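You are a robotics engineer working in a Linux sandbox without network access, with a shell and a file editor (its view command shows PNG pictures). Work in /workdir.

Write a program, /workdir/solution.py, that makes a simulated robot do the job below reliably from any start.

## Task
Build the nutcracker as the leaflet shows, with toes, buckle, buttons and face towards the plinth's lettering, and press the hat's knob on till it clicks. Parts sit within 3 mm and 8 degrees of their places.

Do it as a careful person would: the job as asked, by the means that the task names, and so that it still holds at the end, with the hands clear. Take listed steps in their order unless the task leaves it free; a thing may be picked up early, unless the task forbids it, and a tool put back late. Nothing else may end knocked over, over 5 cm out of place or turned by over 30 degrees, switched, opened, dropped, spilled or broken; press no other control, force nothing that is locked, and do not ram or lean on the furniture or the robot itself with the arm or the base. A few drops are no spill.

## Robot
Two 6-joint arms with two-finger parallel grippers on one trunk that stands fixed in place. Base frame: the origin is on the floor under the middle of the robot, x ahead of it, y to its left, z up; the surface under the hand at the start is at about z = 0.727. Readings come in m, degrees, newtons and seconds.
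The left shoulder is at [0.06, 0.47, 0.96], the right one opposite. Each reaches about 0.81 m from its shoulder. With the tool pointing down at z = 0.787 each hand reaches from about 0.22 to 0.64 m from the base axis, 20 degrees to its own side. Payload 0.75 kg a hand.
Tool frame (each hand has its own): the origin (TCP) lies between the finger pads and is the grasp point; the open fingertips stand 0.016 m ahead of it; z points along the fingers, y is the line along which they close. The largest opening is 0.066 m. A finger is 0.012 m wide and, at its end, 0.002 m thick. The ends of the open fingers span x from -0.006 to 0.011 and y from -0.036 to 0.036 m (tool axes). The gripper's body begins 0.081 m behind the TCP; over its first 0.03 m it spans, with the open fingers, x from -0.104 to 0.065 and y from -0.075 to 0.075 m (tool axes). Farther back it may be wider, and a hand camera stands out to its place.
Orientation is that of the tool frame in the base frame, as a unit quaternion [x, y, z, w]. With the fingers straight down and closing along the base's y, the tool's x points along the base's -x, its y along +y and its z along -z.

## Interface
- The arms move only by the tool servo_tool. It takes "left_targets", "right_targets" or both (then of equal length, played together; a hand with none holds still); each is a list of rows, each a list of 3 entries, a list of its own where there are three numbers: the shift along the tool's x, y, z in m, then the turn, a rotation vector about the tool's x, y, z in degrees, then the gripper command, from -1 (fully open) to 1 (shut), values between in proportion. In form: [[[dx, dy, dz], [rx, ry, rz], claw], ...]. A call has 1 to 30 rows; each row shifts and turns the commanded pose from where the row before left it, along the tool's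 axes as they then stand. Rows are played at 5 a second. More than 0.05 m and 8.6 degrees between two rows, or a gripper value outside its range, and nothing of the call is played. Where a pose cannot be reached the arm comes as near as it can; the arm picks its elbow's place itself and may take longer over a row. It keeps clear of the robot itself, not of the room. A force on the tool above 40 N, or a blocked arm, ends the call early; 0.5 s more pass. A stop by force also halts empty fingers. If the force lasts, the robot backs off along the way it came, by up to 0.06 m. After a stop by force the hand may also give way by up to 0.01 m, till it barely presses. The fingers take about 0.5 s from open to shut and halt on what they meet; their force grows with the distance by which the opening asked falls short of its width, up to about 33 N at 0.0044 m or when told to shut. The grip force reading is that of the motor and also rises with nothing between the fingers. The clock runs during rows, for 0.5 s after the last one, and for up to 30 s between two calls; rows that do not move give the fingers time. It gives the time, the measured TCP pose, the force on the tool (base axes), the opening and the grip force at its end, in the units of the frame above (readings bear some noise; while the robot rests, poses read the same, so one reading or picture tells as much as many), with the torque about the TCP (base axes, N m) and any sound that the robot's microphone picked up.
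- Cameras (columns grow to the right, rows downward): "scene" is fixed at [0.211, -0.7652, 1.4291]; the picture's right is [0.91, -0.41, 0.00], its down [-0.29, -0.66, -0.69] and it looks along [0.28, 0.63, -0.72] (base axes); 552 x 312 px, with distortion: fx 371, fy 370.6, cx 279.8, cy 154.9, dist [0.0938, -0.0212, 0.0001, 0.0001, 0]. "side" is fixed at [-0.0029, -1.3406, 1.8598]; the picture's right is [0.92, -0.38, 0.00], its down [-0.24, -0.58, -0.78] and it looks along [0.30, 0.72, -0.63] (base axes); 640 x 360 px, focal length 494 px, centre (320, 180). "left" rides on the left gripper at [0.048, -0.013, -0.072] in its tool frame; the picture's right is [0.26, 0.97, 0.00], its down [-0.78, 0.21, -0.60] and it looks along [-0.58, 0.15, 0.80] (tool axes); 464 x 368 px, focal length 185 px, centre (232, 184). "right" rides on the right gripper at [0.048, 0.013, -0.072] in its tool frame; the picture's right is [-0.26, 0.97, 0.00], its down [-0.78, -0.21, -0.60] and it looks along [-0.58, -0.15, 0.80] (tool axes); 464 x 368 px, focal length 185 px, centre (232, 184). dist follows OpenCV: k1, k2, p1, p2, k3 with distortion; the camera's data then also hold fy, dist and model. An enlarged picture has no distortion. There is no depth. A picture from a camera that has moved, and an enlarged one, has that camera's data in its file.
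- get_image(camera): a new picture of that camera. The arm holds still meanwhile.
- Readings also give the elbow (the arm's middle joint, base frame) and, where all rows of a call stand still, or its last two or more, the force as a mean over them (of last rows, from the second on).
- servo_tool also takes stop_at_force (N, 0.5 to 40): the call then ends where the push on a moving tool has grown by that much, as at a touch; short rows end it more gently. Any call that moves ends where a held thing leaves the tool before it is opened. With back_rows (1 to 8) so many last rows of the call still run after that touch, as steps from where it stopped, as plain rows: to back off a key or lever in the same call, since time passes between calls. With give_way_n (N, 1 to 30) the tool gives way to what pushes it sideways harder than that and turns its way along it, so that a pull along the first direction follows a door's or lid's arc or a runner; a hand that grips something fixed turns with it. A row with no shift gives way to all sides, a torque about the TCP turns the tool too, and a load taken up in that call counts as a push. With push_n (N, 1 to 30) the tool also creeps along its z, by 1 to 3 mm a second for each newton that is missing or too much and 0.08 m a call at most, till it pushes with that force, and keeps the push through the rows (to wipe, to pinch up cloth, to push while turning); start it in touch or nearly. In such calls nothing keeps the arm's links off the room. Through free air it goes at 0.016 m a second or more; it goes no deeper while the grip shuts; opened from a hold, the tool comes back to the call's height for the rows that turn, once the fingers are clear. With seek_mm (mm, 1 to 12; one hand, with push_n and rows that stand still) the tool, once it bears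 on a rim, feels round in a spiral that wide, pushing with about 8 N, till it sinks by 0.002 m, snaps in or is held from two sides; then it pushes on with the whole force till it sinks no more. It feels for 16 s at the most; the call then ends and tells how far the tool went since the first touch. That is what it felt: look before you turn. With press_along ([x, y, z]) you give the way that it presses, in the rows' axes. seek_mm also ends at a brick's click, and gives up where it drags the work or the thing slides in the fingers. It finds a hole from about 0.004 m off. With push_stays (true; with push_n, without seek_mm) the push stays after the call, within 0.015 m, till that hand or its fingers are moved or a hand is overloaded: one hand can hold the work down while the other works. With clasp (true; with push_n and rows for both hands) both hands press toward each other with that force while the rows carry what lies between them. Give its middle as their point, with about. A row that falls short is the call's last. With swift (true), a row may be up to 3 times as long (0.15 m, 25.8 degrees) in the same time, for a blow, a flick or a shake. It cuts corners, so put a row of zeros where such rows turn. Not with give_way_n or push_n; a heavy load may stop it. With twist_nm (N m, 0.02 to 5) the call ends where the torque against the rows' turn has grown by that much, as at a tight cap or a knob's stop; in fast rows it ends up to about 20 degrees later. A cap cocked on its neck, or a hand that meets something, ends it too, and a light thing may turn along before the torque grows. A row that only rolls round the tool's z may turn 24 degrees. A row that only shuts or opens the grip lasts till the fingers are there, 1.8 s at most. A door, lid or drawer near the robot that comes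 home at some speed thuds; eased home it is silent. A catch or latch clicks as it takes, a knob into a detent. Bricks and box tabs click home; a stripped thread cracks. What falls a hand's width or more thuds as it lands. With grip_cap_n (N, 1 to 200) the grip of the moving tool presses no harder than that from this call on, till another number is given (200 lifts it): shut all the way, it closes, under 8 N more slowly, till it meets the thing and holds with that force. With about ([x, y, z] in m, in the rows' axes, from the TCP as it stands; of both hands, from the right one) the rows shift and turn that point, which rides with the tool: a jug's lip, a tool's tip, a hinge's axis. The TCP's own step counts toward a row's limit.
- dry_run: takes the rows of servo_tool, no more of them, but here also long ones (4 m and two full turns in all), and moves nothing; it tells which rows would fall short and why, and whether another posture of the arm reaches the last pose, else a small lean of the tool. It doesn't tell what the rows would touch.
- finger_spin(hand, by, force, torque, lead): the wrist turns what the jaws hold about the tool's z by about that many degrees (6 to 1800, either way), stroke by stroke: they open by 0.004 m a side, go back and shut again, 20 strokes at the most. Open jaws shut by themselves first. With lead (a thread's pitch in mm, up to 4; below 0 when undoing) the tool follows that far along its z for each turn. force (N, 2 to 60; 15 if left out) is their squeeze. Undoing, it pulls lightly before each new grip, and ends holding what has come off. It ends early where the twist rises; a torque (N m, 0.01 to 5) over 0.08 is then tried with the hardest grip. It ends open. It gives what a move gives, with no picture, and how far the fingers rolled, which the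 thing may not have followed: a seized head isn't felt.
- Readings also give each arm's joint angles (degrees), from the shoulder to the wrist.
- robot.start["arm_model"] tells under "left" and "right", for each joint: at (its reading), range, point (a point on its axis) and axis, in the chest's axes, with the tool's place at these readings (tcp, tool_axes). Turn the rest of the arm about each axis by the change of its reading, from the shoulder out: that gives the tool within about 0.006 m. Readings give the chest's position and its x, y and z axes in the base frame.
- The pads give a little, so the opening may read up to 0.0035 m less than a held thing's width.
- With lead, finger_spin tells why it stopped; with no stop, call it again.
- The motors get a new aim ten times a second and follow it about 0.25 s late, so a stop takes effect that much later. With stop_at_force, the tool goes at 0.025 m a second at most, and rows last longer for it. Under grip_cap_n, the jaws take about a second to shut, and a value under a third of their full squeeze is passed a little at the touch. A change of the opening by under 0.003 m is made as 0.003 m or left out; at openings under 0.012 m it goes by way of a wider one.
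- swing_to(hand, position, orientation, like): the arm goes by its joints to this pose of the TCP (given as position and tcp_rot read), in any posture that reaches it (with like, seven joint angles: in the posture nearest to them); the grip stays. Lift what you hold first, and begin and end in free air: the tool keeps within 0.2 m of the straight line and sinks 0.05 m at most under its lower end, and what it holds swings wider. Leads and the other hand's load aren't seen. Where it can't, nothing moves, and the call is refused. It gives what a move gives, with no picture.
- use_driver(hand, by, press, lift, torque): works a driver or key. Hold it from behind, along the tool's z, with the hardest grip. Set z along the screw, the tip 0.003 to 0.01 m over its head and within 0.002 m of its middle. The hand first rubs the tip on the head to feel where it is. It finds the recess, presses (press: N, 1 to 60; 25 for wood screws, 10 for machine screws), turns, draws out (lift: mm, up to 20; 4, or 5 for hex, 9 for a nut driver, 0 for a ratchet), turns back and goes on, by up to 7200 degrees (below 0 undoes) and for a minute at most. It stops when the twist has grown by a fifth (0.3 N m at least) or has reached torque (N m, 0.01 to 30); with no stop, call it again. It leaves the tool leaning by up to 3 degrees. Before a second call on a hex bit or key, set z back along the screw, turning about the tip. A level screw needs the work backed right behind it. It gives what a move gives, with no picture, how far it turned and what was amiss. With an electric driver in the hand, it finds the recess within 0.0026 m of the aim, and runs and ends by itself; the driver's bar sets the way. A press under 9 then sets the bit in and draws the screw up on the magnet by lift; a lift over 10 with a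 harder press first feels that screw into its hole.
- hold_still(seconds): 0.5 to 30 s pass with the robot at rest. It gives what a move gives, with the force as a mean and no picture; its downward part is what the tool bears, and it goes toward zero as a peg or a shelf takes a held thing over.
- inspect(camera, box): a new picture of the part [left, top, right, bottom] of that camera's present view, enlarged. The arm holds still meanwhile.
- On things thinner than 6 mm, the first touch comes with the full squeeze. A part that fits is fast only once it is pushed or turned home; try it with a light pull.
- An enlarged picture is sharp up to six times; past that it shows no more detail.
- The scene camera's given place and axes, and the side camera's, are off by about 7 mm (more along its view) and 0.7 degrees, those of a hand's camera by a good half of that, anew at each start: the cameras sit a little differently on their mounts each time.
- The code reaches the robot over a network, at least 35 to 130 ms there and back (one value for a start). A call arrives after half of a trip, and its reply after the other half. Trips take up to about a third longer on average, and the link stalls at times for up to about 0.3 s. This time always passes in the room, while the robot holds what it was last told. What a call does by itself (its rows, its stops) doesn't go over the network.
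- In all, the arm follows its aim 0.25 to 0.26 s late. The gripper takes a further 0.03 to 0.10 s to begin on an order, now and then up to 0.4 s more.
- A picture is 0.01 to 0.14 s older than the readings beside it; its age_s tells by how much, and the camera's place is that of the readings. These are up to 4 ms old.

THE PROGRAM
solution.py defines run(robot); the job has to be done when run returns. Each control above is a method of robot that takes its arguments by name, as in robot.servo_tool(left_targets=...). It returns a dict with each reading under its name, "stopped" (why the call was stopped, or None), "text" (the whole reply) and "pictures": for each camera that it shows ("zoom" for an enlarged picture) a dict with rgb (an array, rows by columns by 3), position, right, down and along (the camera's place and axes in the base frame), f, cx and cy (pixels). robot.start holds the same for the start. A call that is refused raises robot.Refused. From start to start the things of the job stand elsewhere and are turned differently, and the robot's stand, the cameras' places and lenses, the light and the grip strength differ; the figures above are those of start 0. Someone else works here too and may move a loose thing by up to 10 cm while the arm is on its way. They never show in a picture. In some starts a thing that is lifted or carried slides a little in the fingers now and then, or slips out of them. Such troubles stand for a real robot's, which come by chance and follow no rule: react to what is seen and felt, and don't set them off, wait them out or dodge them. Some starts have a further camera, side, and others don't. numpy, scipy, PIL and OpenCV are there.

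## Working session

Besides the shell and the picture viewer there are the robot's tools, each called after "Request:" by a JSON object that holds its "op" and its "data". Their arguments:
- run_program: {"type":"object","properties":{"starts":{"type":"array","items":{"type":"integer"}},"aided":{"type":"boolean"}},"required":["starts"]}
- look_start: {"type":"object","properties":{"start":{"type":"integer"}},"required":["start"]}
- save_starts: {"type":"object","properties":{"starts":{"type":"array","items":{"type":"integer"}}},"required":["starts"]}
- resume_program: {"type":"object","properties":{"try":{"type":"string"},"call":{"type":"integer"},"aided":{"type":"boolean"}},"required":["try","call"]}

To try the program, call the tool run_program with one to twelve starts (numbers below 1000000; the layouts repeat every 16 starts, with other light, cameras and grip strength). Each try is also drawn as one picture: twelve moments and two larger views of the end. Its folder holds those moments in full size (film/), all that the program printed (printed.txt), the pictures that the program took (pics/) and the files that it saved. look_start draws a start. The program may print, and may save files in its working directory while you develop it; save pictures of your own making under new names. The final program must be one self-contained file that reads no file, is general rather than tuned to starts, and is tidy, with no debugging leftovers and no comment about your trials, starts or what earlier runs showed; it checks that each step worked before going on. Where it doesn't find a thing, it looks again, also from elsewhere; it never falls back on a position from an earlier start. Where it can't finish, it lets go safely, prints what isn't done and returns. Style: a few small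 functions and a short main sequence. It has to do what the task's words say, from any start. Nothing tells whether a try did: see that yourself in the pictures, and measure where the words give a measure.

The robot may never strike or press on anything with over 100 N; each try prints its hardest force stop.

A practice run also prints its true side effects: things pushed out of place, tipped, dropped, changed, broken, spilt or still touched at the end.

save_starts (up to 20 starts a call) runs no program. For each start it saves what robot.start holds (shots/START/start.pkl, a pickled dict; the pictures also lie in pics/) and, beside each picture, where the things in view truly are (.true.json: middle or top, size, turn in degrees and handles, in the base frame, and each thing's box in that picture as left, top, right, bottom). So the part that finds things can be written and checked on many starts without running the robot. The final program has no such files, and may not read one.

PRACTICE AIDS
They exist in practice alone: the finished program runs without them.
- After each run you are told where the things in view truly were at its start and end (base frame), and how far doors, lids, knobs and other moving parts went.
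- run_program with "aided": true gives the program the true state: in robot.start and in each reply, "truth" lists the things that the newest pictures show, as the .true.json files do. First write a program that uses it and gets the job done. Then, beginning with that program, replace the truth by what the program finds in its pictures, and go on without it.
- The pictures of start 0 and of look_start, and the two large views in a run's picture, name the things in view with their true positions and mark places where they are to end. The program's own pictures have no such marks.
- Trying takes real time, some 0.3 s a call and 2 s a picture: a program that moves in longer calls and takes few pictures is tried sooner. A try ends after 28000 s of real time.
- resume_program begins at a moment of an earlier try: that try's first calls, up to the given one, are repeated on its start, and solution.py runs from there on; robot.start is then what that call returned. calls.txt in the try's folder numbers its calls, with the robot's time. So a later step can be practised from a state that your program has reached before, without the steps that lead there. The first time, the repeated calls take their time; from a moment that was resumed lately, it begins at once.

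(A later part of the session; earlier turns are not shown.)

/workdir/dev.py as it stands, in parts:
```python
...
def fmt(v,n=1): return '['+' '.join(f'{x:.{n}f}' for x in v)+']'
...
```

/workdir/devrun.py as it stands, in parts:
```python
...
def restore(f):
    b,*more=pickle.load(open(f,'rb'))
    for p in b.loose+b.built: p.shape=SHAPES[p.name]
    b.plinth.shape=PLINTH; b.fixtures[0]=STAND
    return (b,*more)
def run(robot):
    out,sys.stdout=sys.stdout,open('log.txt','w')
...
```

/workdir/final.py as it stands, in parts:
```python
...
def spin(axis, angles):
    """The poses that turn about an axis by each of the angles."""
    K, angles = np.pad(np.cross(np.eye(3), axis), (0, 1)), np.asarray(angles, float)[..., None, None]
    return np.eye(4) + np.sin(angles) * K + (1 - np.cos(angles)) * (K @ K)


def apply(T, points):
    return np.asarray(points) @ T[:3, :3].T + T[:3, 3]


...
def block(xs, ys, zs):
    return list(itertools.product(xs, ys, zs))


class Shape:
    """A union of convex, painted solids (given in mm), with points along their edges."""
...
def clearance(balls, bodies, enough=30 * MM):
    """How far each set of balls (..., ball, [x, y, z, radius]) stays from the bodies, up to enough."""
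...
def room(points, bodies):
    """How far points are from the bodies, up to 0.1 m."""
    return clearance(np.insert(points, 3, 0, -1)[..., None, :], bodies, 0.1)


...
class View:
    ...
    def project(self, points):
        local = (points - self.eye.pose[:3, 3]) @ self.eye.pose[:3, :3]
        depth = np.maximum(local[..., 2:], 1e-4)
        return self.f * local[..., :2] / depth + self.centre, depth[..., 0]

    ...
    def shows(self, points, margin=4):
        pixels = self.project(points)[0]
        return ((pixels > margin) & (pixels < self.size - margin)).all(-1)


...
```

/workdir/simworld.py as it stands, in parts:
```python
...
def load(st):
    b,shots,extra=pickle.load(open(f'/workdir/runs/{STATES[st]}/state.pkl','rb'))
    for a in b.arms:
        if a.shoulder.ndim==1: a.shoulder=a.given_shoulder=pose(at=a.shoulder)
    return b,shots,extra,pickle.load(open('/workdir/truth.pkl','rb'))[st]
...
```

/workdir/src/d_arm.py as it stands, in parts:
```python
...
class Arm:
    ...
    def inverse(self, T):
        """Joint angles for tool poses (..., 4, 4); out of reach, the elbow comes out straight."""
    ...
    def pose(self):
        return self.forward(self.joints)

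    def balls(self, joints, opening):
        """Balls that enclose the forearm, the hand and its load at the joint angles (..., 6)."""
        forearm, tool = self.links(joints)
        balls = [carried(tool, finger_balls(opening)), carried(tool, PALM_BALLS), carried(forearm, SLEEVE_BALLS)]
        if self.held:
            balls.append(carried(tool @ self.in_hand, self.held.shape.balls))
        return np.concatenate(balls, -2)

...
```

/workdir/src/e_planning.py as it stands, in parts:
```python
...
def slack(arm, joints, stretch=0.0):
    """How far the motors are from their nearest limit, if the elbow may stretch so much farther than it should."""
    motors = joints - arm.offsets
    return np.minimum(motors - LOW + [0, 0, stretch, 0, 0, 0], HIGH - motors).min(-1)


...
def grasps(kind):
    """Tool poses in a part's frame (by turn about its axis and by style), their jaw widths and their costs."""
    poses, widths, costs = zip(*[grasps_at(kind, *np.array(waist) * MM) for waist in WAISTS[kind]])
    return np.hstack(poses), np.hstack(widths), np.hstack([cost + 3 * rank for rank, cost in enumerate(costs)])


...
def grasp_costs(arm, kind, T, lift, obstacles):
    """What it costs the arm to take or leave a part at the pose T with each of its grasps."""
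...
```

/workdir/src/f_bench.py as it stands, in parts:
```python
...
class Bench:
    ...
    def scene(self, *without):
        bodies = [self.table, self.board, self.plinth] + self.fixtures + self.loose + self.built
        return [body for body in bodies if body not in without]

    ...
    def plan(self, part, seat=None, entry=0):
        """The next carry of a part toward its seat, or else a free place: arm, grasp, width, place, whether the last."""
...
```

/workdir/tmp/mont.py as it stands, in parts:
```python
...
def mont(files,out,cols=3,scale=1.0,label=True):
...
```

View /workdir/tmp/o.jpg

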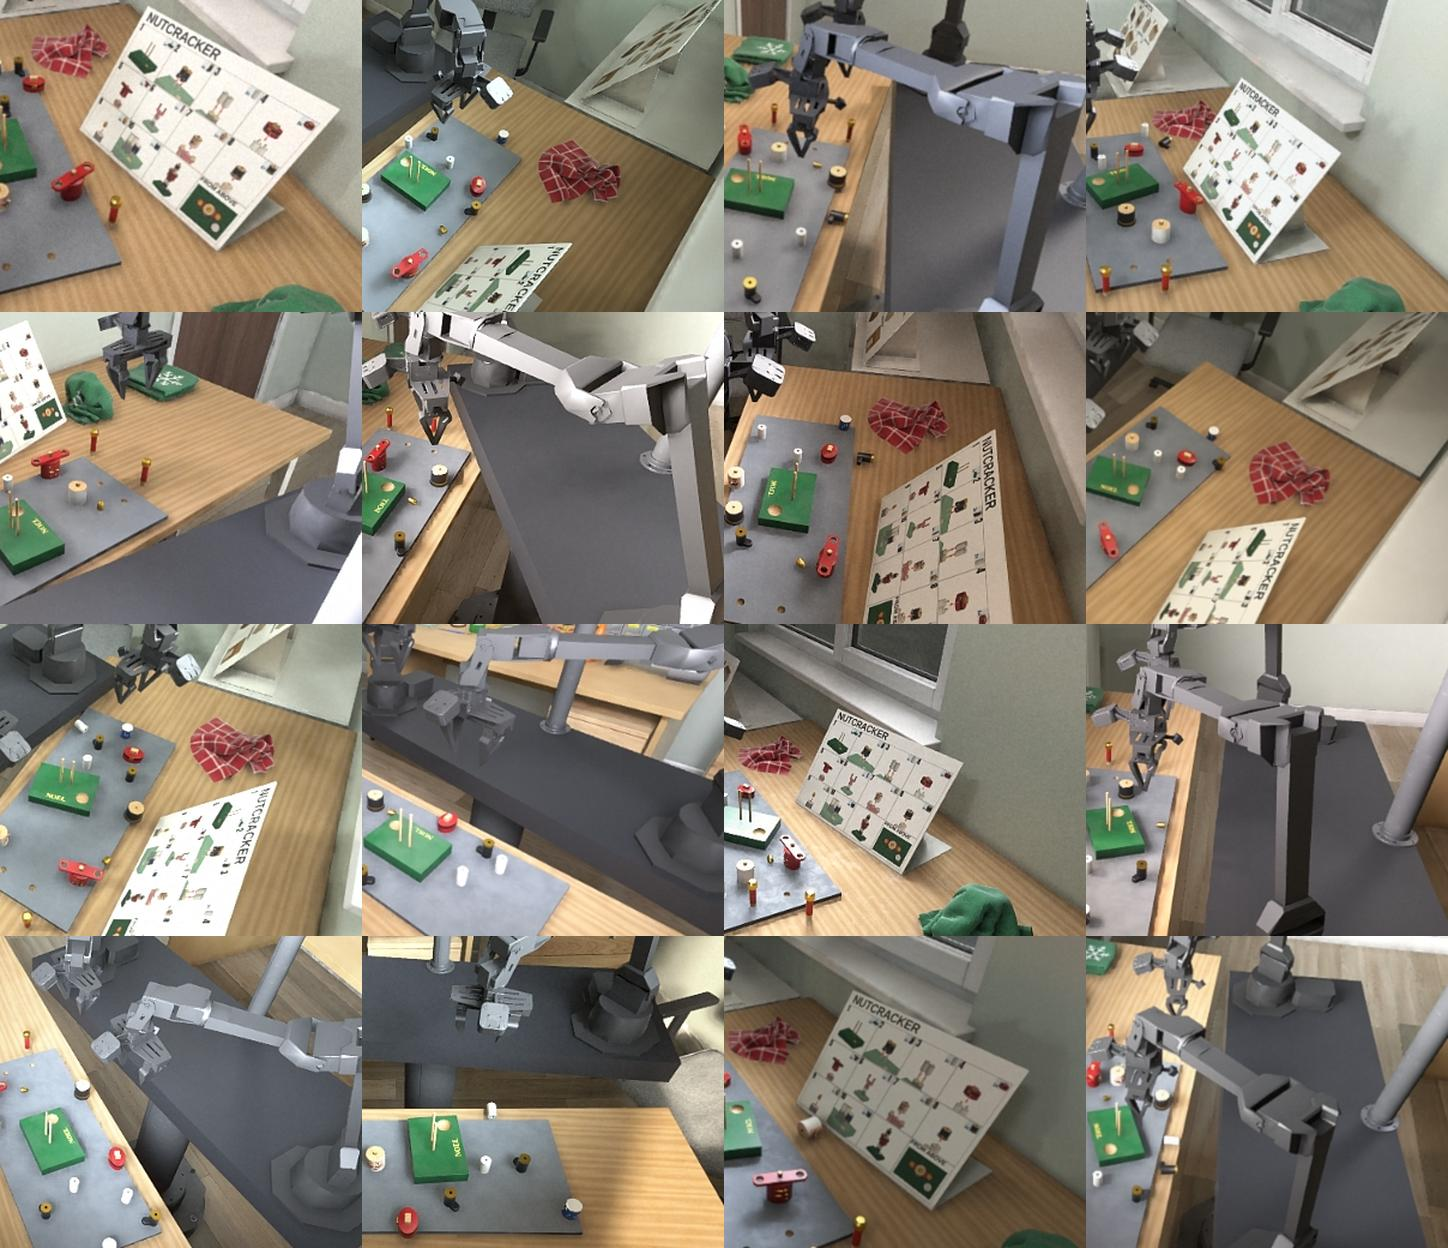

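```bash
cd /workdir && cat > tmp/k4.py <<'E'
from devrun import *
for d in sorted(glob.glob('runs/03[3567]*')+glob.glob('runs/04[02]*'),key=lambda d:int(d.split('start')[1])%16):
    try: _,TR=pickle.load(open(d+'/lag.pkl','rb')); b=restore(sorted(glob.glob(d+'/state*.pkl'),key=lambda f:int(f.split('state')[-1][:-4]))[0])[0]
    except Exception as e: continue
    t=[t for _,_,x in TR for t in x or [] if 'nutcracker leaflet' in t['name']]
    P=[t for _,_,x in TR for t in x or [] if 'plinth' in t['name']][0]
    T=pose(Z*t[0]['yaw']*DEG,t[0]['centre'])@pose(at=(0,-.0965,-.1325)); L=b.fixtures[1].pose; E=inv(L)@T
    pe=apply(inv(L),np.array(P['centre']))-apply(inv(L),b.plinth.middle)
    near=[(p.name,round(apply(inv(T),p.corners)[:,1].max()*1000)) for p in b.loose if apply(inv(T),p.corners)[:,1].max()>-.04]
    print(d[5:],int(d.split('start')[1])%16,fmt(E[:3,3]*1000),round(np.arctan2(E[1,0],E[0,0])/DEG,1),fmt(pe*1000),near)
E
./py tmp/k4.py
```

```text
037_start224 0 [-2.9 2.8 0.8] 0.1 [-4.0 -1.2 0.2] [('skirt', 22), ('boot', 12), ('drum', -40)]
037_start225 1 [-7.7 6.2 1.7] 0.6 [-0.7 3.6 1.9] []
035_start193 1 [-6.7 7.1 1.3] 0.5 [-38.8 -49.0 1.0] []
033_start161 1 [-5.7 8.1 0.2] 0.6 [-1.3 5.1 0.2] []
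040_start241 1 [-8.7 8.3 1.1] 0.6 [-49.7 -38.1 1.0] []
036_start210 2 [-7.4 -2.5 0.4] 1.0 [-1.6 -4.9 -0.2] []
035_start178 2 [-11.8 -1.0 0.8] 0.6 [-2.0 -5.3 0.3] []
036_start211 3 [4.1 -12.4 0.7] -0.7 [3.0 -13.7 1.0] [('chest', -28), ('leg', -27), ('boot', 35)]
035_start196 4 [-5.5 5.6 1.1] 0.8 [-4.5 0.1 0.5] []
033_start165 5 [-9.6 6.4 -1.4] -0.2 [-4.9 2.8 -0.4] [('skirt', -37)]
036_start213 5 [-4.3 4.9 1.0] -0.2 [-10.6 -84.8 1.8] [('head', -39), ('skirt', -37)]
037_start229 5 [-8.4 6.2 0.8] -0.0 [-4.9 2.5 1.1] [('head', -40), ('skirt', -36)]
040_start245 5 [-9.8 5.0 0.9] 0.1 [-5.3 2.6 1.8] [('skirt', -37), ('head', -40)]
037_start230 6 [-9.9 -0.0 1.2] 0.9 [-4.5 -3.3 -0.1] [('boot', -34)]
035_start198 6 [-10.2 -0.1 1.0] 0.9 [-4.2 -3.6 1.0] [('boot', -34)]
033_start166 6 [-9.9 0.4 0.3] 0.7 [-59.7 41.6 0.3] [('boot', -34)]
035_start199 7 [4.0 2.9 -0.5] 0.1 [4.0 1.9 0.1] []
036_start216 8 [3.6 6.1 -1.0] 0.1 [-0.0 4.1 -0.8] []
033_start168 8 [2.0 6.2 -1.1] 0.2 [-0.5 3.9 -1.2] []
040_start312 8 [2.3 5.7 0.4] 0.2 [-0.0 4.0 -0.6] []
042_start296 8 [1.4 5.6 -0.0] 0.2 [-0.4 3.9 -0.5] [('knob', -8)]
042_start280 8 [0.1 6.3 -0.1] 0.1 [0.2 3.9 -0.5] []
040_start232 8 [2.0 4.9 -0.4] 0.2 [-0.7 3.6 -0.6] [('hat', -31), ('knob', -2)]
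042_start264 8 [0.9 5.6 0.5] 0.0 [-0.1 4.2 -0.2] []
042_start232 8 [-2.5 5.3 -0.8] 0.1 [-0.4 3.9 -1.2] [('hat', -31), ('knob', -6)]
040_start248 8 [3.3 6.3 -1.2] 0.5 [-0.1 0.4 -1.1] [('hat', -36)]
037_start217 9 [-2.7 2.6 -0.1] 0.3 [0.9 -0.8 -0.3] []
033_start169 9 [-4.3 2.7 1.1] 0.3 [1.3 -1.1 0.4] []
035_start201 9 [-2.8 2.6 0.2] 0.1 [1.0 -1.1 0.1] []
042_start329 9 [-2.0 3.0 -0.5] 0.2 [1.5 -0.3 -0.7] []
035_start202 10 [2.0 9.8 0.1] -0.0 [1.6 6.4 -0.9] []
037_start218 10 [1.7 11.0 -1.5] 0.4 [1.3 6.6 -1.1] []
042_start330 10 [0.9 11.2 0.1] -0.0 [0.8 6.8 -0.1] []
035_start203 11 [3.0 9.0 0.9] -0.2 [5.0 6.9 -0.4] []
037_start219 11 [3.1 9.2 1.0] -0.4 [5.5 7.0 1.0] []
042_start331 11 [3.3 9.8 0.8] -0.4 [5.1 7.0 0.2] []
036_start204 12 [-7.1 2.0 -0.8] 1.0 [-3.9 -2.3 -0.7] []
037_start220 12 [-9.8 2.6 1.5] 1.0 [-4.1 -2.6 0.3] []
042_start332 12 [-8.2 2.4 1.0] 0.9 [-4.0 -2.0 -0.2] []
033_start173 13 [-9.4 2.8 -0.8] 0.0 [-3.4 -1.2 -1.0] []
036_start205 13 [-9.6 3.7 -0.6] 0.1 [-3.7 -1.1 -1.7] []
040_start221 13 [-11.0 2.0 -0.2] 0.2 [-3.8 -2.2 -0.4] []
033_start174 14 [-5.7 1.7 0.3] -0.1 [-1.5 -2.3 -0.4] [('head', -14)]
036_start206 14 [-7.9 0.7 0.4] 0.1 [-1.5 -2.8 0.4] [('head', -14)]
036_start207 15 [-7.1 4.9 0.5] 0.7 [-1.7 2.8 0.0] []
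033_start175 15 [-0.8 6.7 0.4] 0.5 [-2.0 3.2 0.1] []
```

```bash
cd /workdir && cat > tmp/k5.py <<'E'
from devrun import *
sys.path.insert(0,'tmp'); from mont import mont
d='runs/042_start296'
f=sorted(glob.glob(d+'/survey*.pkl'),key=lambda f:int(f.split('survey')[-1][:-4]))[-1]
b,views=restore(f); L=b.fixtures[1].pose; P=[]
for v in views:
    im=v.rgb.copy() if hasattr(v,'rgb') else np.uint8(v.smooth).copy()
    im=np.ascontiguousarray(np.uint8(im)); n=0
    for col,(y0,y1,h) in (((255,0,0),(15,150,268)),((0,0,255),(3.4,142,265))):
        C=apply(L,np.array([(-210,y0,0),(210,y0,0),(210,y1,h),(-210,y1,h),(-210,y0,0)])*MM)
        pts=np.linspace(C[:-1],C[1:],60).reshape(-1,3); ok=v.shows(pts); n+=ok.sum()
        for p in v.project(pts[ok])[0]: cv2.circle(im,tuple(np.int32(p)),1,col,-1)
    P.append((n,im))
P.sort(key=lambda p:-p[0]); mont([p[1] for p in P[:4]],'tmp/o.jpg',2,.9)
E
./py tmp/k5.py
```

```text
(no output)
```

View /workdir/tmp/o.jpg

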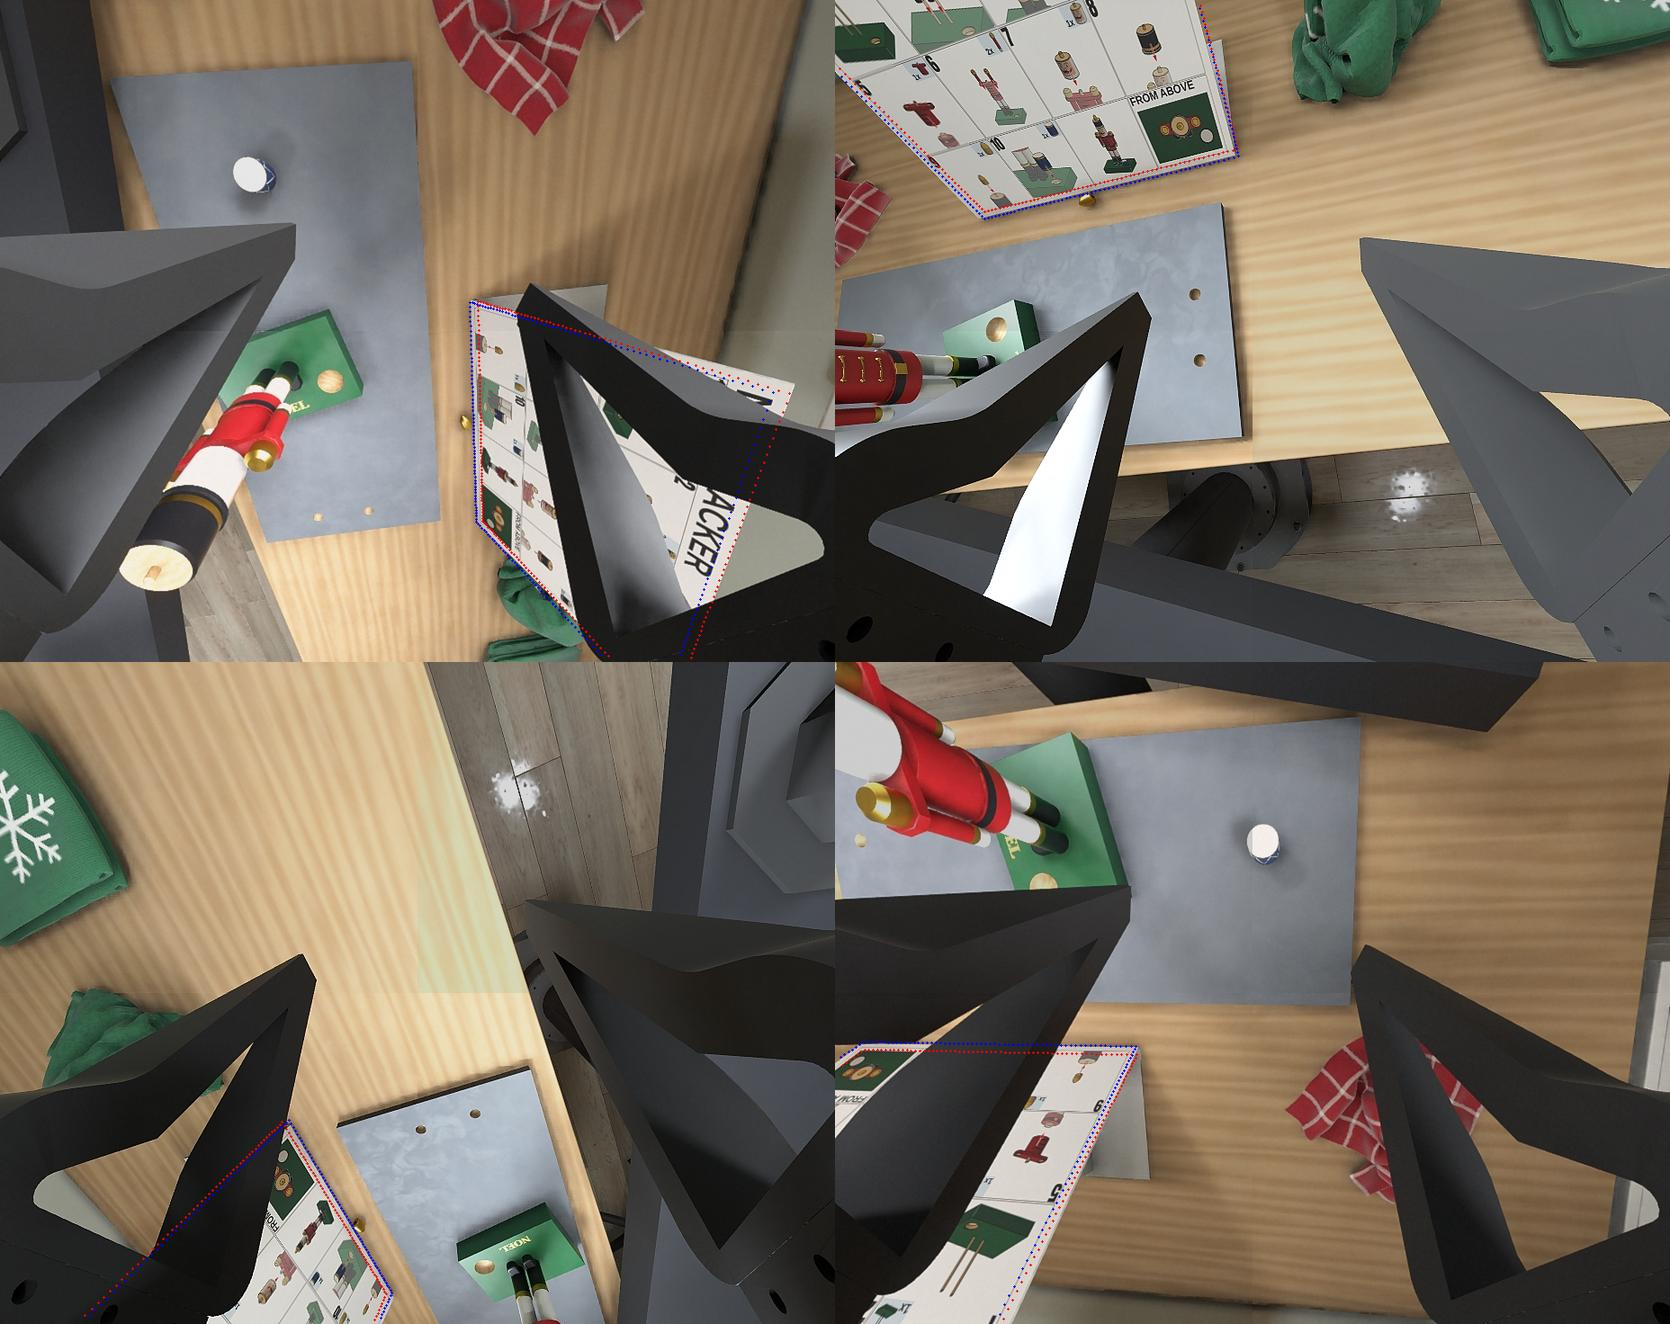

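```bash
cd /workdir && cat tmp/s2.py; cat > tmp/e1.py <<'E'
import sys; sys.path.insert(0,'tmp'); from ed import ed
ed('b',("LEAFLET = ","PLINTH = "),"LEAFLET = Shape(1000, ('white', block((-215, 215), (1, 197), (0, 3)) + block((-215, 215), (150, 197), (268,))))\n")
E
./py tmp/e1.py; cat > tmp/k2.py <<'E'
from devrun import *
b=restore('runs/042_start296/state975.pkl')[0]; L=b.fixtures[1]; L.shape=LEAFLET; k=[p for p in b.loose if p.name=='knob'][0]; K=k.pose
kind,base,seat,e=b.step
for ymax in (-3,0,3,6):
  for yaw in (0,15,-20):
    k.pose=L.pose@spin(Z,(180+yaw)*DEG)@pose(at=(0.016,0,.008))@spin(Y,np.pi/2)@pose(at=-k.shape.middle)
    k.pose=pose(at=L.pose[:3,1]*(ymax*MM-apply(inv(L.pose),k.corners)[:,1].max()))@k.pose
    print(ymax,yaw,end=' ')
    try: r=b.plan(k,base.pose@seat,e); print('   ',fmt((k.pose@r[1])[:3,2],2),fmt((k.pose@r[1])[:3,1],2),round(r[2],3),fmt(r[3][:3,2]),fmt(r[3][:3,3],2))
    except Trouble as t: print(t)
E
./py tmp/k2.py
```

```text
"""s2.py [-p kind] RUN.. : replay saved surveys against the truth"""
from devrun import *
A=sys.argv[1:]; show=A[1].split(',') if A[0]=='-p' else []; A=A[2:] if show else A; pics=[]
for d in sorted(sum((glob.glob(f'runs/{a}*') for a in A),[])):
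    _,TR=pickle.load(open(d+'/lag.pkl','rb'))
    for f in sorted(glob.glob(d+'/survey*.pkl'),key=lambda f:int(f.split('survey')[1][:-4]))[:int(os.environ.get('N',1))]:
        call=int(f.split('survey')[1][:-4]); b,V=restore(f); F=[]; HOOK['survey']=lambda b,v,found:F.extend(found); HOOK['work']=lambda *a:0; t0=time.process_time(); b.refuted=[]; find_work(b,V); find_furnishings(b,V); find_parts(b,V,[],int(os.environ.get('S',2))); R={p:r for r,p in F}
        tr={}
        for _,c,T in TR:
            if call-130<c<=call:
                for k in SHAPES:
                    x=[t for t in T if t['name'].endswith(k)]
                    if len(x)>=len(tr.get(k,[])): tr[k]=x
        tr=[(k,t) for k in tr for t in tr[k] if min([norm(t['centre']-q.middle) for q in b.built if q.name==k]+[1])>.015]; out=[]
        for k,t in tr:
            m=[p for p in b.loose if p.name==k and norm(p.middle-t['centre'])<.018]
            if not m: out.append(f"MISS:{k}{fmt(t['centre'][:2],2)}best{max([r for r,p in F if p.name==k and norm(p.middle-t['centre'])<.018]+[0]):.2f}")
            elif abs(np.degrees(np.arccos(m[0].pose[2,2]))-t['tilt'])>20: out.append(f'TILT:{k}{R[m[0]]*100:.0f}({np.degrees(np.arccos(m[0].pose[2,2])):.0f}/{t["tilt"]})')
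            elif R[m[0]]<.45 or k=='head': out.append(f'{k}{R[m[0]]*100:.0f}')
        false=sorted([(r,p) for r,p in F if all(norm(p.middle-t['centre'])>.035 for k,t in tr)],key=lambda x:-x[0])
        print(d[5:],call,*out,'| false',*[f'{p.name}{r*100:.0f}'+'!'*(p in b.loose) for r,p in false[:3]],f'cpu{time.process_time()-t0:.0f}',flush=True)
        for k in show:
            for x in [p.middle for p in b.loose if p.name==k and R[p]<.55]+[np.array(t['centre']) for kk,t in tr if kk==k and not any(p.name==k and norm(p.middle-t['centre'])<.018 for p in b.loose)]:
                pics+=[cv2.resize(draw(v,scale=2,bodies=b.loose,scene=b.scene()),(300,300)) for v in clear_views(b,V,np.r_[x[:2],b.board.pose[2,3]+.006])]
if pics: mont(pics[:18],'/workdir/tmp/o.jpg',3 if len(pics)<10 else 6,1 if len(pics)<10 else .75)
-3 0 plan knob:L70X(23.3) home
    [0.39 -0.25 -0.88] [-0.91 -0.22 -0.34] 0.016 [0.0 -0.0 1.0] [0.33 0.19 1.01]
-3 15 plan knob:L70s(13.3) home
    [0.31 -0.22 -0.93] [-0.86 -0.47 -0.17] 0.016 [0.0 -0.0 1.0] [0.33 0.19 1.01]
-3 -20 plan knob:L80X(21.8) home
    [0.32 -0.21 -0.93] [-0.93 0.10 -0.34] 0.016 [0.0 -0.0 1.0] [0.33 0.19 1.01]
0 0 plan knob:L70X(47.4) home
    [0.54 -0.22 -0.81] [-0.84 -0.21 -0.50] 0.016 [0.0 -0.0 1.0] [0.33 0.19 1.01]
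0 15 plan knob:L60fX(24.0) home
    [0.50 -0.29 -0.81] [0.82 0.45 0.34] 0.016 [0.0 -0.0 1.0] [0.33 0.19 1.01]
0 -20 plan knob:L80X(30.1) home
    [0.47 -0.22 -0.85] [-0.86 0.09 -0.50] 0.016 [0.0 -0.0 1.0] [0.33 0.19 1.01]
3 0 no grasp takes the knob to its place
3 15 no grasp takes the knob to its place
3 -20 no grasp takes the knob to its place
6 0 no grasp takes the knob to its place
6 15 no grasp takes the knob to its place
6 -20 no grasp takes the knob to its place
```

```bash
cd /workdir && cat > tmp/k6.py <<'E'
from devrun import *
b=restore('runs/042_start296/state975.pkl')[0]; L=b.fixtures[1]; L.shape=LEAFLET; k=[p for p in b.loose if p.name=='knob'][0]; K=k.pose
kind,base,seat,e=b.step
poses,widths,own=grasps('knob'); print(own[0,-6:],widths[0,-6:])
for ymax in (3,6):
  for yaw in (0,15):
    k.pose=L.pose@spin(Z,(180+yaw)*DEG)@pose(at=(0.016,0,.008))@spin(Y,np.pi/2)@pose(at=-k.shape.middle)
    k.pose=pose(at=L.pose[:3,1]*(ymax*MM-apply(inv(L.pose),k.corners)[:,1].max()))@k.pose
    for a in b.arms:
        c=grasp_costs(a,'knob',k.pose,LIFT,b.scene(k))
        print(ymax,yaw,a.side,[(int(i),int(j),round(float(c[i,j]),1),fmt((k.pose@poses[i,j])[:3,2],2)) for i,j in sorted(zip(*np.nonzero(np.isfinite(c))),key=lambda ij:c[ij])[:3]])
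E
./py tmp/k6.py
```

```text
[ 3.69  4.29 19.69  3.69  4.29 19.69] [0.02 0.02 0.02 0.02 0.02 0.02]
3 0 left []
3 0 right []
3 15 left []
3 15 right []
6 0 left []
6 0 right []
6 15 left []
6 15 right []
```

```bash
cd /workdir && cat >> tmp/k6.py <<'E'
for a in b.arms:
  for i in range(36):
    for j in (-5,-2):
        t=k.pose@poses[i,j]
        if t[2,2]<-.3 and t[0,2]>-.1:
            q=a.inverse(t); B=a.balls(q,widths[i,j]+GAP)
            print(a.side,i,j,fmt(t[:3,2],2),fmt((q-a.offsets)/DEG,0),round(slack(a,q)/DEG),[(o.name or n,round(float(clearance(B,[o]))*1000)) for n,o in enumerate(b.scene(k)) if clearance(B,[o])<.004])
E
./py tmp/k6.py | tail -n +10
```

```text
left 2 -5 [0.82 0.45 -0.34] [51 83 32 -78 70 116] -14 [(0, -23), ('board', -15), ('plinth', -9), (4, -1), ('leg', 3), ('leg', 4), ('skirt', -27), ('chest', -40), ('arm', -36), ('head', -20)]
left 2 -2 [0.82 0.45 -0.34] [51 85 30 -78 70 -64] -15 [(0, -47), ('board', -29), ('plinth', -14), (4, -1), ('leg', -3), ('leg', -3), ('skirt', -29), ('chest', -39), ('arm', -38), ('head', -19)]
left 3 -5 [0.76 0.42 -0.50] [50 78 36 -68 66 111] -9 [(0, -4), ('board', -18), (4, 0), ('skirt', -10), ('chest', -46), ('arm', -31), ('arm', 0), ('head', -43), ('hat', -18)]
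left 3 -2 [0.76 0.42 -0.50] [50 79 35 -68 66 -68] -10 [(0, -41), ('board', -33), (4, 0), ('skirt', -16), ('chest', -46), ('arm', -33), ('arm', 3), ('head', -38), ('hat', -13)]
left 4 -5 [0.67 0.37 -0.64] [48 75 36 -57 63 103] -6 [(0, 4), ('board', 1), (4, -1), ('skirt', 1), ('chest', -38), ('arm', -19), ('arm', -14), ('head', -58), ('hat', -33)]
left 4 -2 [0.67 0.37 -0.64] [48 76 36 -57 63 -76] -6 [(0, -14), ('board', -27), (4, -1), ('skirt', 0), ('chest', -38), ('arm', -21), ('arm', -11), ('head', -56), ('hat', -32)]
left 5 -5 [0.56 0.31 -0.77] [45 75 32 -45 64 93] -5 [(0, 4), (4, -2), ('chest', -26), ('arm', -2), ('arm', -24), ('head', -51), ('hat', -32)]
left 5 -2 [0.56 0.31 -0.77] [46 75 33 -45 64 -86] -5 [(0, 4), ('board', -1), (4, -2), ('chest', -29), ('arm', -6), ('arm', -22), ('head', -54), ('hat', -33)]
left 6 -5 [0.44 0.24 -0.87] [42 79 19 -32 71 82] -10 [(4, -2), ('chest', -27), ('arm', -43), ('head', -33), ('hat', -25)]
left 6 -2 [0.44 0.24 -0.87] [43 77 23 -32 69 -96] -8 [(4, -2), ('chest', -21), ('arm', -37), ('head', -36), ('hat', -27)]
left 7 -5 [0.30 0.17 -0.94] [39 81 12 -21 78 75] -12 [(4, 3), ('chest', -30), ('arm', -40), ('head', -13), ('hat', -16)]
left 7 -2 [0.30 0.17 -0.94] [40 81 12 -21 78 -104] -12 [(4, 2), ('chest', -31), ('arm', -45), ('head', -17), ('hat', -15)]
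left 8 -5 [0.15 0.08 -0.98] [36 80 12 -12 82 70] -12 [(4, -1), ('chest', -24), ('arm', -21), ('hat', 4)]
left 8 -2 [0.15 0.08 -0.98] [37 80 12 -12 82 -109] -12 [('chest', -24), ('arm', -25), ('head', 3), ('hat', 0)]
left 9 -5 [-0.00 0.00 -1.00] [33 80 12 -3 86 67] -12 [(4, -16), ('chest', -7), ('arm', -1)]
left 9 -2 [-0.00 0.00 -1.00] [34 80 12 -3 86 -112] -12 [('chest', -11), ('arm', -4)]
right 2 -5 [0.82 0.45 -0.34] [52 92 11 -67 24 77] -23 [(0, -16), ('board', -22)]
right 2 -2 [0.82 0.45 -0.34] [52 93 11 -68 24 -102] -23 [(0, -55), ('board', -28)]
right 3 -5 [0.76 0.42 -0.50] [51 89 11 -41 30 52] -20 [(0, 3), ('board', -11)]
right 3 -2 [0.76 0.42 -0.50] [51 89 11 -42 29 -127] -20 [(0, -34), ('board', -31)]
right 4 -5 [0.67 0.37 -0.64] [50 86 11 -25 38 37] -17 [('board', 1)]
right 4 -2 [0.67 0.37 -0.64] [50 86 11 -25 38 -142] -17 [(0, -7), ('board', -20)]
right 5 -5 [0.56 0.31 -0.77] [49 84 11 -15 49 29] -14 [('board', -3)]
right 5 -2 [0.56 0.31 -0.77] [50 84 11 -15 48 -151] -15 [('board', -3)]
right 6 -5 [0.44 0.24 -0.87] [48 82 11 -8 59 24] -13 [('board', -4)]
right 6 -2 [0.44 0.24 -0.87] [49 82 11 -8 59 -156] -13 [('board', -4)]
right 7 -5 [0.30 0.17 -0.94] [47 80 11 -3 69 20] -13 [('board', -5)]
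right 7 -2 [0.30 0.17 -0.94] [48 81 11 -3 69 -159] -13 [('board', -4)]
right 8 -5 [0.15 0.08 -0.98] [47 80 11 0 80 18] -13 [('board', -5)]
right 8 -2 [0.15 0.08 -0.98] [47 80 11 0 79 -161] -13 [('board', -5)]
right 9 -5 [-0.00 0.00 -1.00] [46 79 11 4 89 17] -13 [('board', -5)]
right 9 -2 [-0.00 0.00 -1.00] [46 79 11 4 89 -163] -13 [('board', -5)]
```

```bash
cd /workdir && cat > tmp/e1.py <<'E'
import sys; sys.path.insert(0,'tmp'); from ed import ed
ed('b',("LEAFLET = ","PLINTH = "),"LEAFLET = Shape(1000, ('white', block((-215, 215), (3.5, 197), (0, 2)) + block((-215, 215), (150, 197), (268,))))\n")
ed('devrun.py',"b.fixtures[0]=STAND\n","b.fixtures[0]=STAND\n    if b.fixtures[1].pose[0,3]>0: b.fixtures[1].shape=LEAFLET\n")
E
./py tmp/e1.py; ./py tmp/k2.py | grep -v '^   '; echo "/workdir/runs/042_start296/state975.pkl" > resume.txt; cat solution.py
```

```text
-3 0 plan knob:L80s(13.7) home
-3 15 plan knob:L80s(7.6) home
-3 -20 plan knob:L80X(20.4) home
0 0 plan knob:L70X(23.5) home
0 15 plan knob:L70s(13.1) home
0 -20 plan knob:L80X(21.9) home
3 0 plan knob:L70X(41.9) home
3 15 plan knob:L60fX(24.1) home
3 -20 plan knob:L80X(30.1) home
6 0 no grasp takes the knob to its place
6 15 plan knob:L70X(56.8) home
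6 -20 no grasp takes the knob to its place
import sys; sys.path.insert(0,'/workdir')
from devrun import run
```

Request:
{"op": "resume_program", "data": {"try": "042_start296", "call": 975, "aided": true}}

```text
start 296: the program ran to its end; ended at 2052 s after 145 calls; force stops 0; side effects: none; picture: runs/043_start296/film.png
truly, at the start (base frame, m): green plinth middle [0.335, 0.188, 0.802], turned 27.0 degrees; black boot middle [0.289, 0.383, 0.76], turned -115.0 degrees; white leg middle [0.319, 0.299, 0.759], turned -31.0 degrees; black boot middle [0.432, 0.356, 0.76], turned -142.0 degrees; white leg middle [0.21, 0.42, 0.75], turned -65.0 degrees; belted coat skirt middle [0.393, 0.419, 0.757], turned 21.0 degrees; red chest middle [0.532, 0.025, 0.773], turned 29.0 degrees; red arm middle [0.604, -0.128, 0.766], turned -21.0 degrees; red arm middle [0.524, -0.138, 0.766], turned -33.0 degrees; painted head middle [0.323, -0.036, 0.765], turned 139.0 degrees; tall black hat middle [0.517, 0.259, 0.764], turned -93.0 degrees; blue drum middle [0.324, 0.476, 0.757], turned 36.0 degrees; gold hat knob middle [0.6, 0.12, 0.735], turned -148.0 degrees; grey project board middle [0.379, 0.202, 0.733], turned -77.0 degrees; nutcracker leaflet middle [0.713, 0.131, 0.86], turned -76.0 degrees
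truly, at the end (base frame, m): green plinth middle [0.337, 0.187, 0.802], turned 27.0 degrees; black boot middle [0.324, 0.183, 0.79], turned 27.0 degrees; white leg middle [0.32, 0.19, 0.831], turned -105.0 degrees; black boot middle [0.349, 0.196, 0.79], turned 27.0 degrees; white leg middle [0.345, 0.203, 0.831], turned -158.0 degrees; belted coat skirt middle [0.333, 0.196, 0.868], turned 28.0 degrees; red chest middle [0.333, 0.196, 0.908], turned 28.0 degrees; red arm middle [0.367, 0.214, 0.907], turned -153.0 degrees; red arm middle [0.298, 0.178, 0.907], turned 55.0 degrees; painted head middle [0.334, 0.193, 0.956], turned 28.0 degrees; tall black hat middle [0.333, 0.196, 0.996], turned -95.0 degrees; blue drum middle [0.397, 0.19, 0.779], turned 7.0 degrees; gold hat knob middle [0.333, 0.196, 1.025], turned 73.0 degrees
```

```bash
cd /workdir && head -30 runs/043_start296/log.txt | cut -c1-160; (./py tmp/s2.py 042_start232 042_start296 036_start206 036_start211 033_start174 > tmp/a.txt 2>&1 &  ./py tmp/s2.py 037_start224 037_start230 037_start229 042_start330 042_start331 042_start332 > tmp/b.txt 2>&1; wait); cat tmp/a.txt tmp/b.txt
```

```text
== 10 knob call 975 pics 0 t 1797 cpu 2 wall 0
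obs1 examine knob:0.61 [-0.5 0.2 0.4 -0.2 -0.2 0.3] alt [0.00]
plan knob:L60s(5.6) home
obs2 resting knob:0.66 [1.0 -0.3 0.4 0.5 0.3 0.2] 
obs3 resting knob:0.61 [-0.3 -0.1 -0.5 0.1 0.1 -0.4] 
  settle [-0.7 -1.7 0.5]
  settle [-0.7 -0.4 -1.6]
  settle [-0.8 -0.1 -1.4]
  settle [0.4 -0.4 0.5]
grip 0.016 0.0151 32.8
obs4 sight knob:0.59 [-0.2 -0.2 0.0 0.2 0.7 0.0] hat:0.75 [0.3 0.0 0.4 -0.0 -0.0 0.0] 
  near [-0.4 1.0 22.5 0.0 -0.5 0.1] F [0 0 2]
  near [0.8 0.4 17.8 -0.1 -0.2 0.1] F [1 0 2]
obs5 sight knob:0.57 [0.0 -0.0 0.0 -0.2 -0.2 0.5] hat:0.76 [0.4 -0.4 0.1 -0.1 0.0 0.0] 
  near [0.1 0.2 13.2 -0.2 -0.3 0.1] F [1 -1 3]
  near [0.2 -0.5 10.3 0.1 -0.0 0.0] F [1 0 1]
  down [-0.1 -0.5 3.7 0.3 -0.1 -0.2] F [1 0 2]
  down [0.5 -1.6 1.1 -0.4 -0.1 0.2] F [1 1 5]
press 2 [0.2 -0.1 -0.1] [-1.1 0.7 5.1]
SOUND 'snap'
press 4 [0.3 -0.1 -1.0] [-2.7 0.5 7.8]
obs6 sight knob:0.60 [-0.9 1.6 -0.2 0.4 -0.1 -0.0] hat:0.78 [-0.1 -0.0 0.1 0.0 -0.1 -0.0] 
SITS knob [0.0 -0.0 0.2 0.1]
== 11 drum call 1047 pics 16 t 1924 cpu 10 wall 136
other 0.04 0.544
other 0.544 0.319
obs7 examine drum:0.54 [-18.6 -52.8 -0.3 0.1 0.2 -0.0] alt [0.00]
plan drum:L40f(0.8) home
obs8 resting drum:0.62 [-0.2 0.4 0.3 0.7 0.2 -0.0] 
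obs9 resting drum:0.63 [0.1 0.0 -0.2 0.1 -0.1 -0.0] 
033_start174 129 head49 | false knob23 knob22 knob19 cpu82
036_start206 118 head51 | false drum21 leg16 leg15 cpu95
036_start211 117 head62 drum43 | false boot13 boot12 boot12 cpu52
042_start232 147 skirt37 head31 hat45 MISS:knob[0.61 0.11]best0.23 drum39 | false knob26 knob24 skirt23 cpu185
042_start296 126 head45 knob37 | false knob25 knob25 knob25 cpu57
037_start224 122 head30 hat42 | false leg32 head22 head22 cpu106
037_start229 110 head59 | false knob27 knob23 leg20 cpu77
037_start230 123 head48 | false boot26 knob15 knob14 cpu56
042_start330 119 head54 | false leg22 knob20 knob16 cpu32
042_start331 126 head57 | false knob19 knob15 knob14 cpu41
042_start332 112 boot45 head57 drum38 | false knob20 knob16 knob14 cpu62
```

```bash
cd /workdir && grep -n "survey\|leg" runs/042_start232/log.txt | head -12 | cut -c1-170; cat > tmp/u5.py <<'E'
from devrun import *
_,TR=pickle.load(open('runs/042_start232/lag.pkl','rb')); last=None
for n,c,T in TR:
    for t in T or []:
        if t['name'].endswith('leg') and t['centre'][0]<.25 and (t['centre'],t['tilt'])!=last: print(c,t['centre'],t['yaw'],t['tilt']); last=(t['centre'],t['tilt'])
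for W in ([28,15],[28,15,34,6]):
  WAISTS['leg']=[(h,11.6,11.6) for h in W]; grasps.cache_clear()
  for o in (28,36,43):
    b=restore(f'runs/042_start232/obs0{o}.pkl')[0]; leg=[p for p in b.loose if p.name=='leg'][0]; kind,base,seat,e=b.step
    print(o,fmt(leg.middle*1000),fmt(leg.pose[:3,2],2),round(room(leg.corners,[b.board]).min()*1000,1),round(room(leg.corners,[b.table]).min()*1000,1),end=' '); t=time.time()
    try: r=b.plan(leg,base.pose@seat,e); print('    ',fmt((leg.pose@r[1])[:3,2],2),fmt(r[1][:3,3]*1000),round(time.time()-t))
    except Trouble as x: print(x)
E
./py tmp/u5.py
```

```text
3:survey leg71 boot69 arm61 arm60 chest58 leg53(t86) boot50 hat45 drum39 skirt37 head31 knob29(t87) cpu 175
14:survey hat100 drum100 skirt100 knob100(t90) leg71 boot69 arm61 arm60 chest58 leg53(t86) boot50 head37(t113) cpu 268
89:== 2 leg call 467 pics 146 t 928 cpu 291 wall 1256
90:obs22 examine leg:0.74 [-0.2 -0.8 -1.6 0.2 0.3 -0.0] alt [0.00]
91:plan leg:L10f(0.6) home
92:obs23 resting leg:0.66 [-0.2 0.2 -0.6 0.1 0.1 -0.0] 
93:obs24 resting leg:0.53 [0.2 -0.2 0.0 -0.0 0.1 -0.0] 
96:obs25 sight leg:0.48 [0.2 0.1 0.3 -0.1 0.1 -0.1] plinth:0.37 [-0.0 0.1 -1.0 -0.0 0.1 0.1] 
99:obs26 sight leg:0.49 [0.0 0.0 -0.1 -0.0 0.0 -0.0] plinth:0.36 [-0.3 0.2 -0.2 0.0 0.1 -0.1] 
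112:obs27 sight leg:0.54 [-0.2 -0.1 0.5 -0.1 -0.5 0.0] plinth:0.45 [-0.0 0.2 0.7 0.2 -0.1 -0.0] 
113:SITS leg [-0.2 0.2 -0.0 0.2]
114:== 3 leg call 533 pics 162 t 1020 cpu 296 wall 1363
11 [0.16, 0.405, 0.737] 99.0 90
28 [154.7 402.5 737.9] [0.98 0.17 0.01] 17.5 -1.2 plan leg:L40fs(24.6) home
     [-0.76 -0.07 -0.64] [-10.7 -1.9 35.2] 21
36 [154.8 403.2 737.9] [-0.99 -0.17 -0.01] 17.3 -1.9 no grasp takes the leg to its place
43 [154.3 402.7 738.1] [0.99 0.17 0.01] 18.2 -1.1 plan leg:L40fs(28.6) home
     [-0.76 -0.07 -0.65] [-10.7 -1.9 35.2] 21
28 [154.7 402.5 737.9] [0.98 0.17 0.01] 17.5 -1.2 plan leg:LPP40fs(21.3) home
     [-0.76 -0.07 -0.64] [-10.7 -1.9 41.2] 45
36 [154.8 403.2 737.9] [-0.99 -0.17 -0.01] 17.3 -1.9 plan leg:LPPP140s(31.0) rest
     [-0.76 -0.07 -0.64] [-10.7 1.9 -1.2] 45
43 [154.3 402.7 738.1] [0.99 0.17 0.01] 18.2 -1.1 plan leg:LPP40fs(18.0) home
     [-0.76 -0.07 -0.65] [-10.7 -1.9 41.2] 44
```

```bash
cd /workdir && cat > tmp/e1.py <<'E'
import sys; sys.path.insert(0,'tmp'); from ed import ed
ed('b',"leg=[(28, 11.6, 11.6), (15, 11.6, 11.6)], skirt=[(18, 29, 21.5), (32.5, 11.5, 11.5)],\n              chest=[(34, 25.8, 20), (63, 5, 5)], arm=[(71, 11, 11)], head=[(28, 21, 21), (49, 5, 5)],\n              hat=",
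"leg=[(28, 11.6, 11.6), (15, 11.6, 11.6), (9, 11.6, 11.6)],\n              skirt=[(18, 29, 21.5), (32.5, 11.5, 11.5)], chest=[(34, 25.8, 20), (63, 5, 5)], arm=[(71, 11, 11)],\n              head=[(28, 21, 21), (49, 5, 5)], hat=")
E
./py tmp/e1.py; sed -i 's/for W in (\[28,15\],\[28,15,34,6\])/for W in ([28,15,9],)/; s/for o in (28,36,43)/for o in (36,)/' tmp/u5.py; ./py tmp/u5.py; echo "/workdir/runs/042_start232/state533.pkl" > resume.txt
```

```text
11 [0.16, 0.405, 0.737] 99.0 90
36 [154.8 403.2 737.9] [-0.99 -0.17 -0.01] 17.3 -1.9 plan leg:LPP140s(26.9) rest
     [-0.76 -0.07 -0.64] [-10.7 1.9 1.8] 33
```

Request:
{"op": "resume_program", "data": {"try": "042_start232", "call": 533, "aided": true}}

```text
start 232: the program ran to its end; ended at 2813 s after 933 calls; force stops 0; side effects: none; picture: runs/044_start232/film.png
truly, at the start (base frame, m): green plinth middle [0.339, 0.186, 0.801], turned 27.0 degrees; black boot middle [0.294, 0.382, 0.759], turned -115.0 degrees; white leg middle [0.323, 0.298, 0.758], turned -32.0 degrees; black boot middle [0.436, 0.354, 0.759], turned -142.0 degrees; white leg middle [0.181, 0.405, 0.758], turned 15.0 degrees; belted coat skirt middle [0.397, 0.417, 0.756], turned 21.0 degrees; red chest middle [0.535, 0.023, 0.772], turned 28.0 degrees; red arm middle [0.605, -0.129, 0.765], turned -21.0 degrees; red arm middle [0.525, -0.138, 0.765], turned -33.0 degrees; painted head middle [0.326, -0.038, 0.764], turned 139.0 degrees; tall black hat middle [0.521, 0.257, 0.763], turned -93.0 degrees; blue drum middle [0.329, 0.474, 0.756], turned 36.0 degrees; gold hat knob middle [0.553, 0.106, 0.746], turned 176.0 degrees; grey project board middle [0.383, 0.2, 0.732], turned -78.0 degrees
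truly, at the end (base frame, m): green plinth middle [0.348, 0.188, 0.801], turned 25.0 degrees; black boot middle [0.334, 0.184, 0.789], turned 25.0 degrees; white leg middle [0.331, 0.191, 0.831], turned 29.0 degrees; black boot middle [0.36, 0.196, 0.789], turned 24.0 degrees; white leg middle [0.135, 0.39, 0.737], turned -10.0 degrees; belted coat skirt middle [0.411, 0.418, 0.756], turned 19.0 degrees; red chest middle [0.54, 0.02, 0.772], turned 27.0 degrees; red arm middle [0.605, -0.129, 0.765], turned -21.0 degrees; red arm middle [0.525, -0.138, 0.765], turned -33.0 degrees; painted head middle [0.408, -0.026, 0.765], turned 155.0 degrees; tall black hat middle [0.531, 0.254, 0.763], turned -95.0 degrees; blue drum middle [0.341, 0.476, 0.756], turned 35.0 degrees; gold hat knob middle [0.607, 0.106, 0.735], turned -153.0 degrees
```

```bash
cd /workdir; head -40 runs/044_start232/log.txt | cut -c1-200; grep -n inspect runs/044_start232/calls.txt | awk -F'[ :]+' '$2>533 && $2<620' | cut -c1-60 | tr '\n' ';'
```

```text
== 3 leg call 533 pics 0 t 1020 cpu 1 wall 0
other 0.401 0.086
other 0.401 0.394
obs1 examine leg:0.40 [39.7 5.4 0.9 8.6 -12.6 -177.2] alt [0.99]
ring 0.71 36 0.040
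votes [0.33 0.00]
plan leg:LPP140s(28.9) rest
obs2 resting leg:0.41 [0.2 -0.0 -0.4 -0.1 0.3 -0.1] 
lag 7
obs3 resting leg:0.28 [-0.1 -0.2 0.1 0.1 -0.4 0.1] 
  settle [10.8 0.7 6.6]
  settle [9.2 -0.1 5.5]
  settle [9.2 -0.1 5.5]
  settle [9.2 -0.1 5.5]
  settle [9.2 -0.1 5.5]
  settle [9.1 -0.1 5.5]
  settle [9.1 -0.1 5.5]
  settle [9.1 -0.1 5.5]
Trouble: the leg is not in the fingers.
lag 8
lag 8
work 0.595 [0.4 0.3 0.1]
survey arm60 arm58 skirt51 hat50 chest39 leg39(t87) head39 drum38 knob35(t97) cpu 227
obs4 examine chest:0.61 [-0.4 -1.2 0.0 -0.1 -0.1 -0.0] alt [0.81]
other 0.255 0.042
other 0.255 0.127
obs5 examine leg:0.26 [3.9 1.7 2.9 -0.3 -0.0 1.8] alt [0.88]
obs6 examine head:0.59 [-0.1 -1.2 0.0 0.4 0.1 0.6] alt [0.00]
other 0.53 0.469
other 0.53 0.296
obs7 examine drum:0.53 [0.3 0.7 -0.8 -0.1 0.6 -0.0] alt [0.00]
obs8 examine knob:0.62 [0.1 -1.0 -0.8 6.4 3.4 4.5] alt [0.03]
work 0.564 [-0.2 0.0 0.1]
survey chest100 head100 drum100 knob100(t90) arm60 arm58 skirt51 hat50 leg39(t87) cpu 269
other 0.0 0.127
other 0.127 0.015
obs9 examine leg:0.13 [6.5 -12.2 2.9 -43.7 -75.6 57.9] alt [1.00]
work 0.561 [0.2 0.0 -0.3]
survey chest100 head100 drum100 knob100(t90) arm60 arm58 skirt51 hat50 cpu 303
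== 3 leg call 840 pics 137 t 1573 cpu 303 wall 692
542:542 1042.4 s inspect;545:545 1046.7 s inspect;548:548 1051.8 s inspect;551:551 1084.4 s inspect;558:558 1090.8 s inspect;579:579 1125.2 s inspect;580:580 1125.2 s inspect;581:581 1125.3 s inspect;582:582 1125.4 s inspect;586:586 1134.4 s inspect;587:587 1134.4 s inspect;588:588 1134.5 s inspect;589:589 1134.6 s inspect;592:592 1140.4 s inspect;593:593 1140.5 s inspect;594:594 1140.5 s inspect;595:595 1140.6 s inspect;598:598 1146.6 s inspect;599:599 1146.7 s inspect;600:600 1146.7 s inspect;601:601 1146.8 s inspect;604:604 1150.2 s inspect;605:605 1150.3 s inspect;606:606 1150.4 s inspect;607:607 1150.4 s inspect;614:614 1169.6 s inspect;615:615 1169.6 s inspect;616:616 1169.7 s inspect;617:617 1169.8 s inspect;
```

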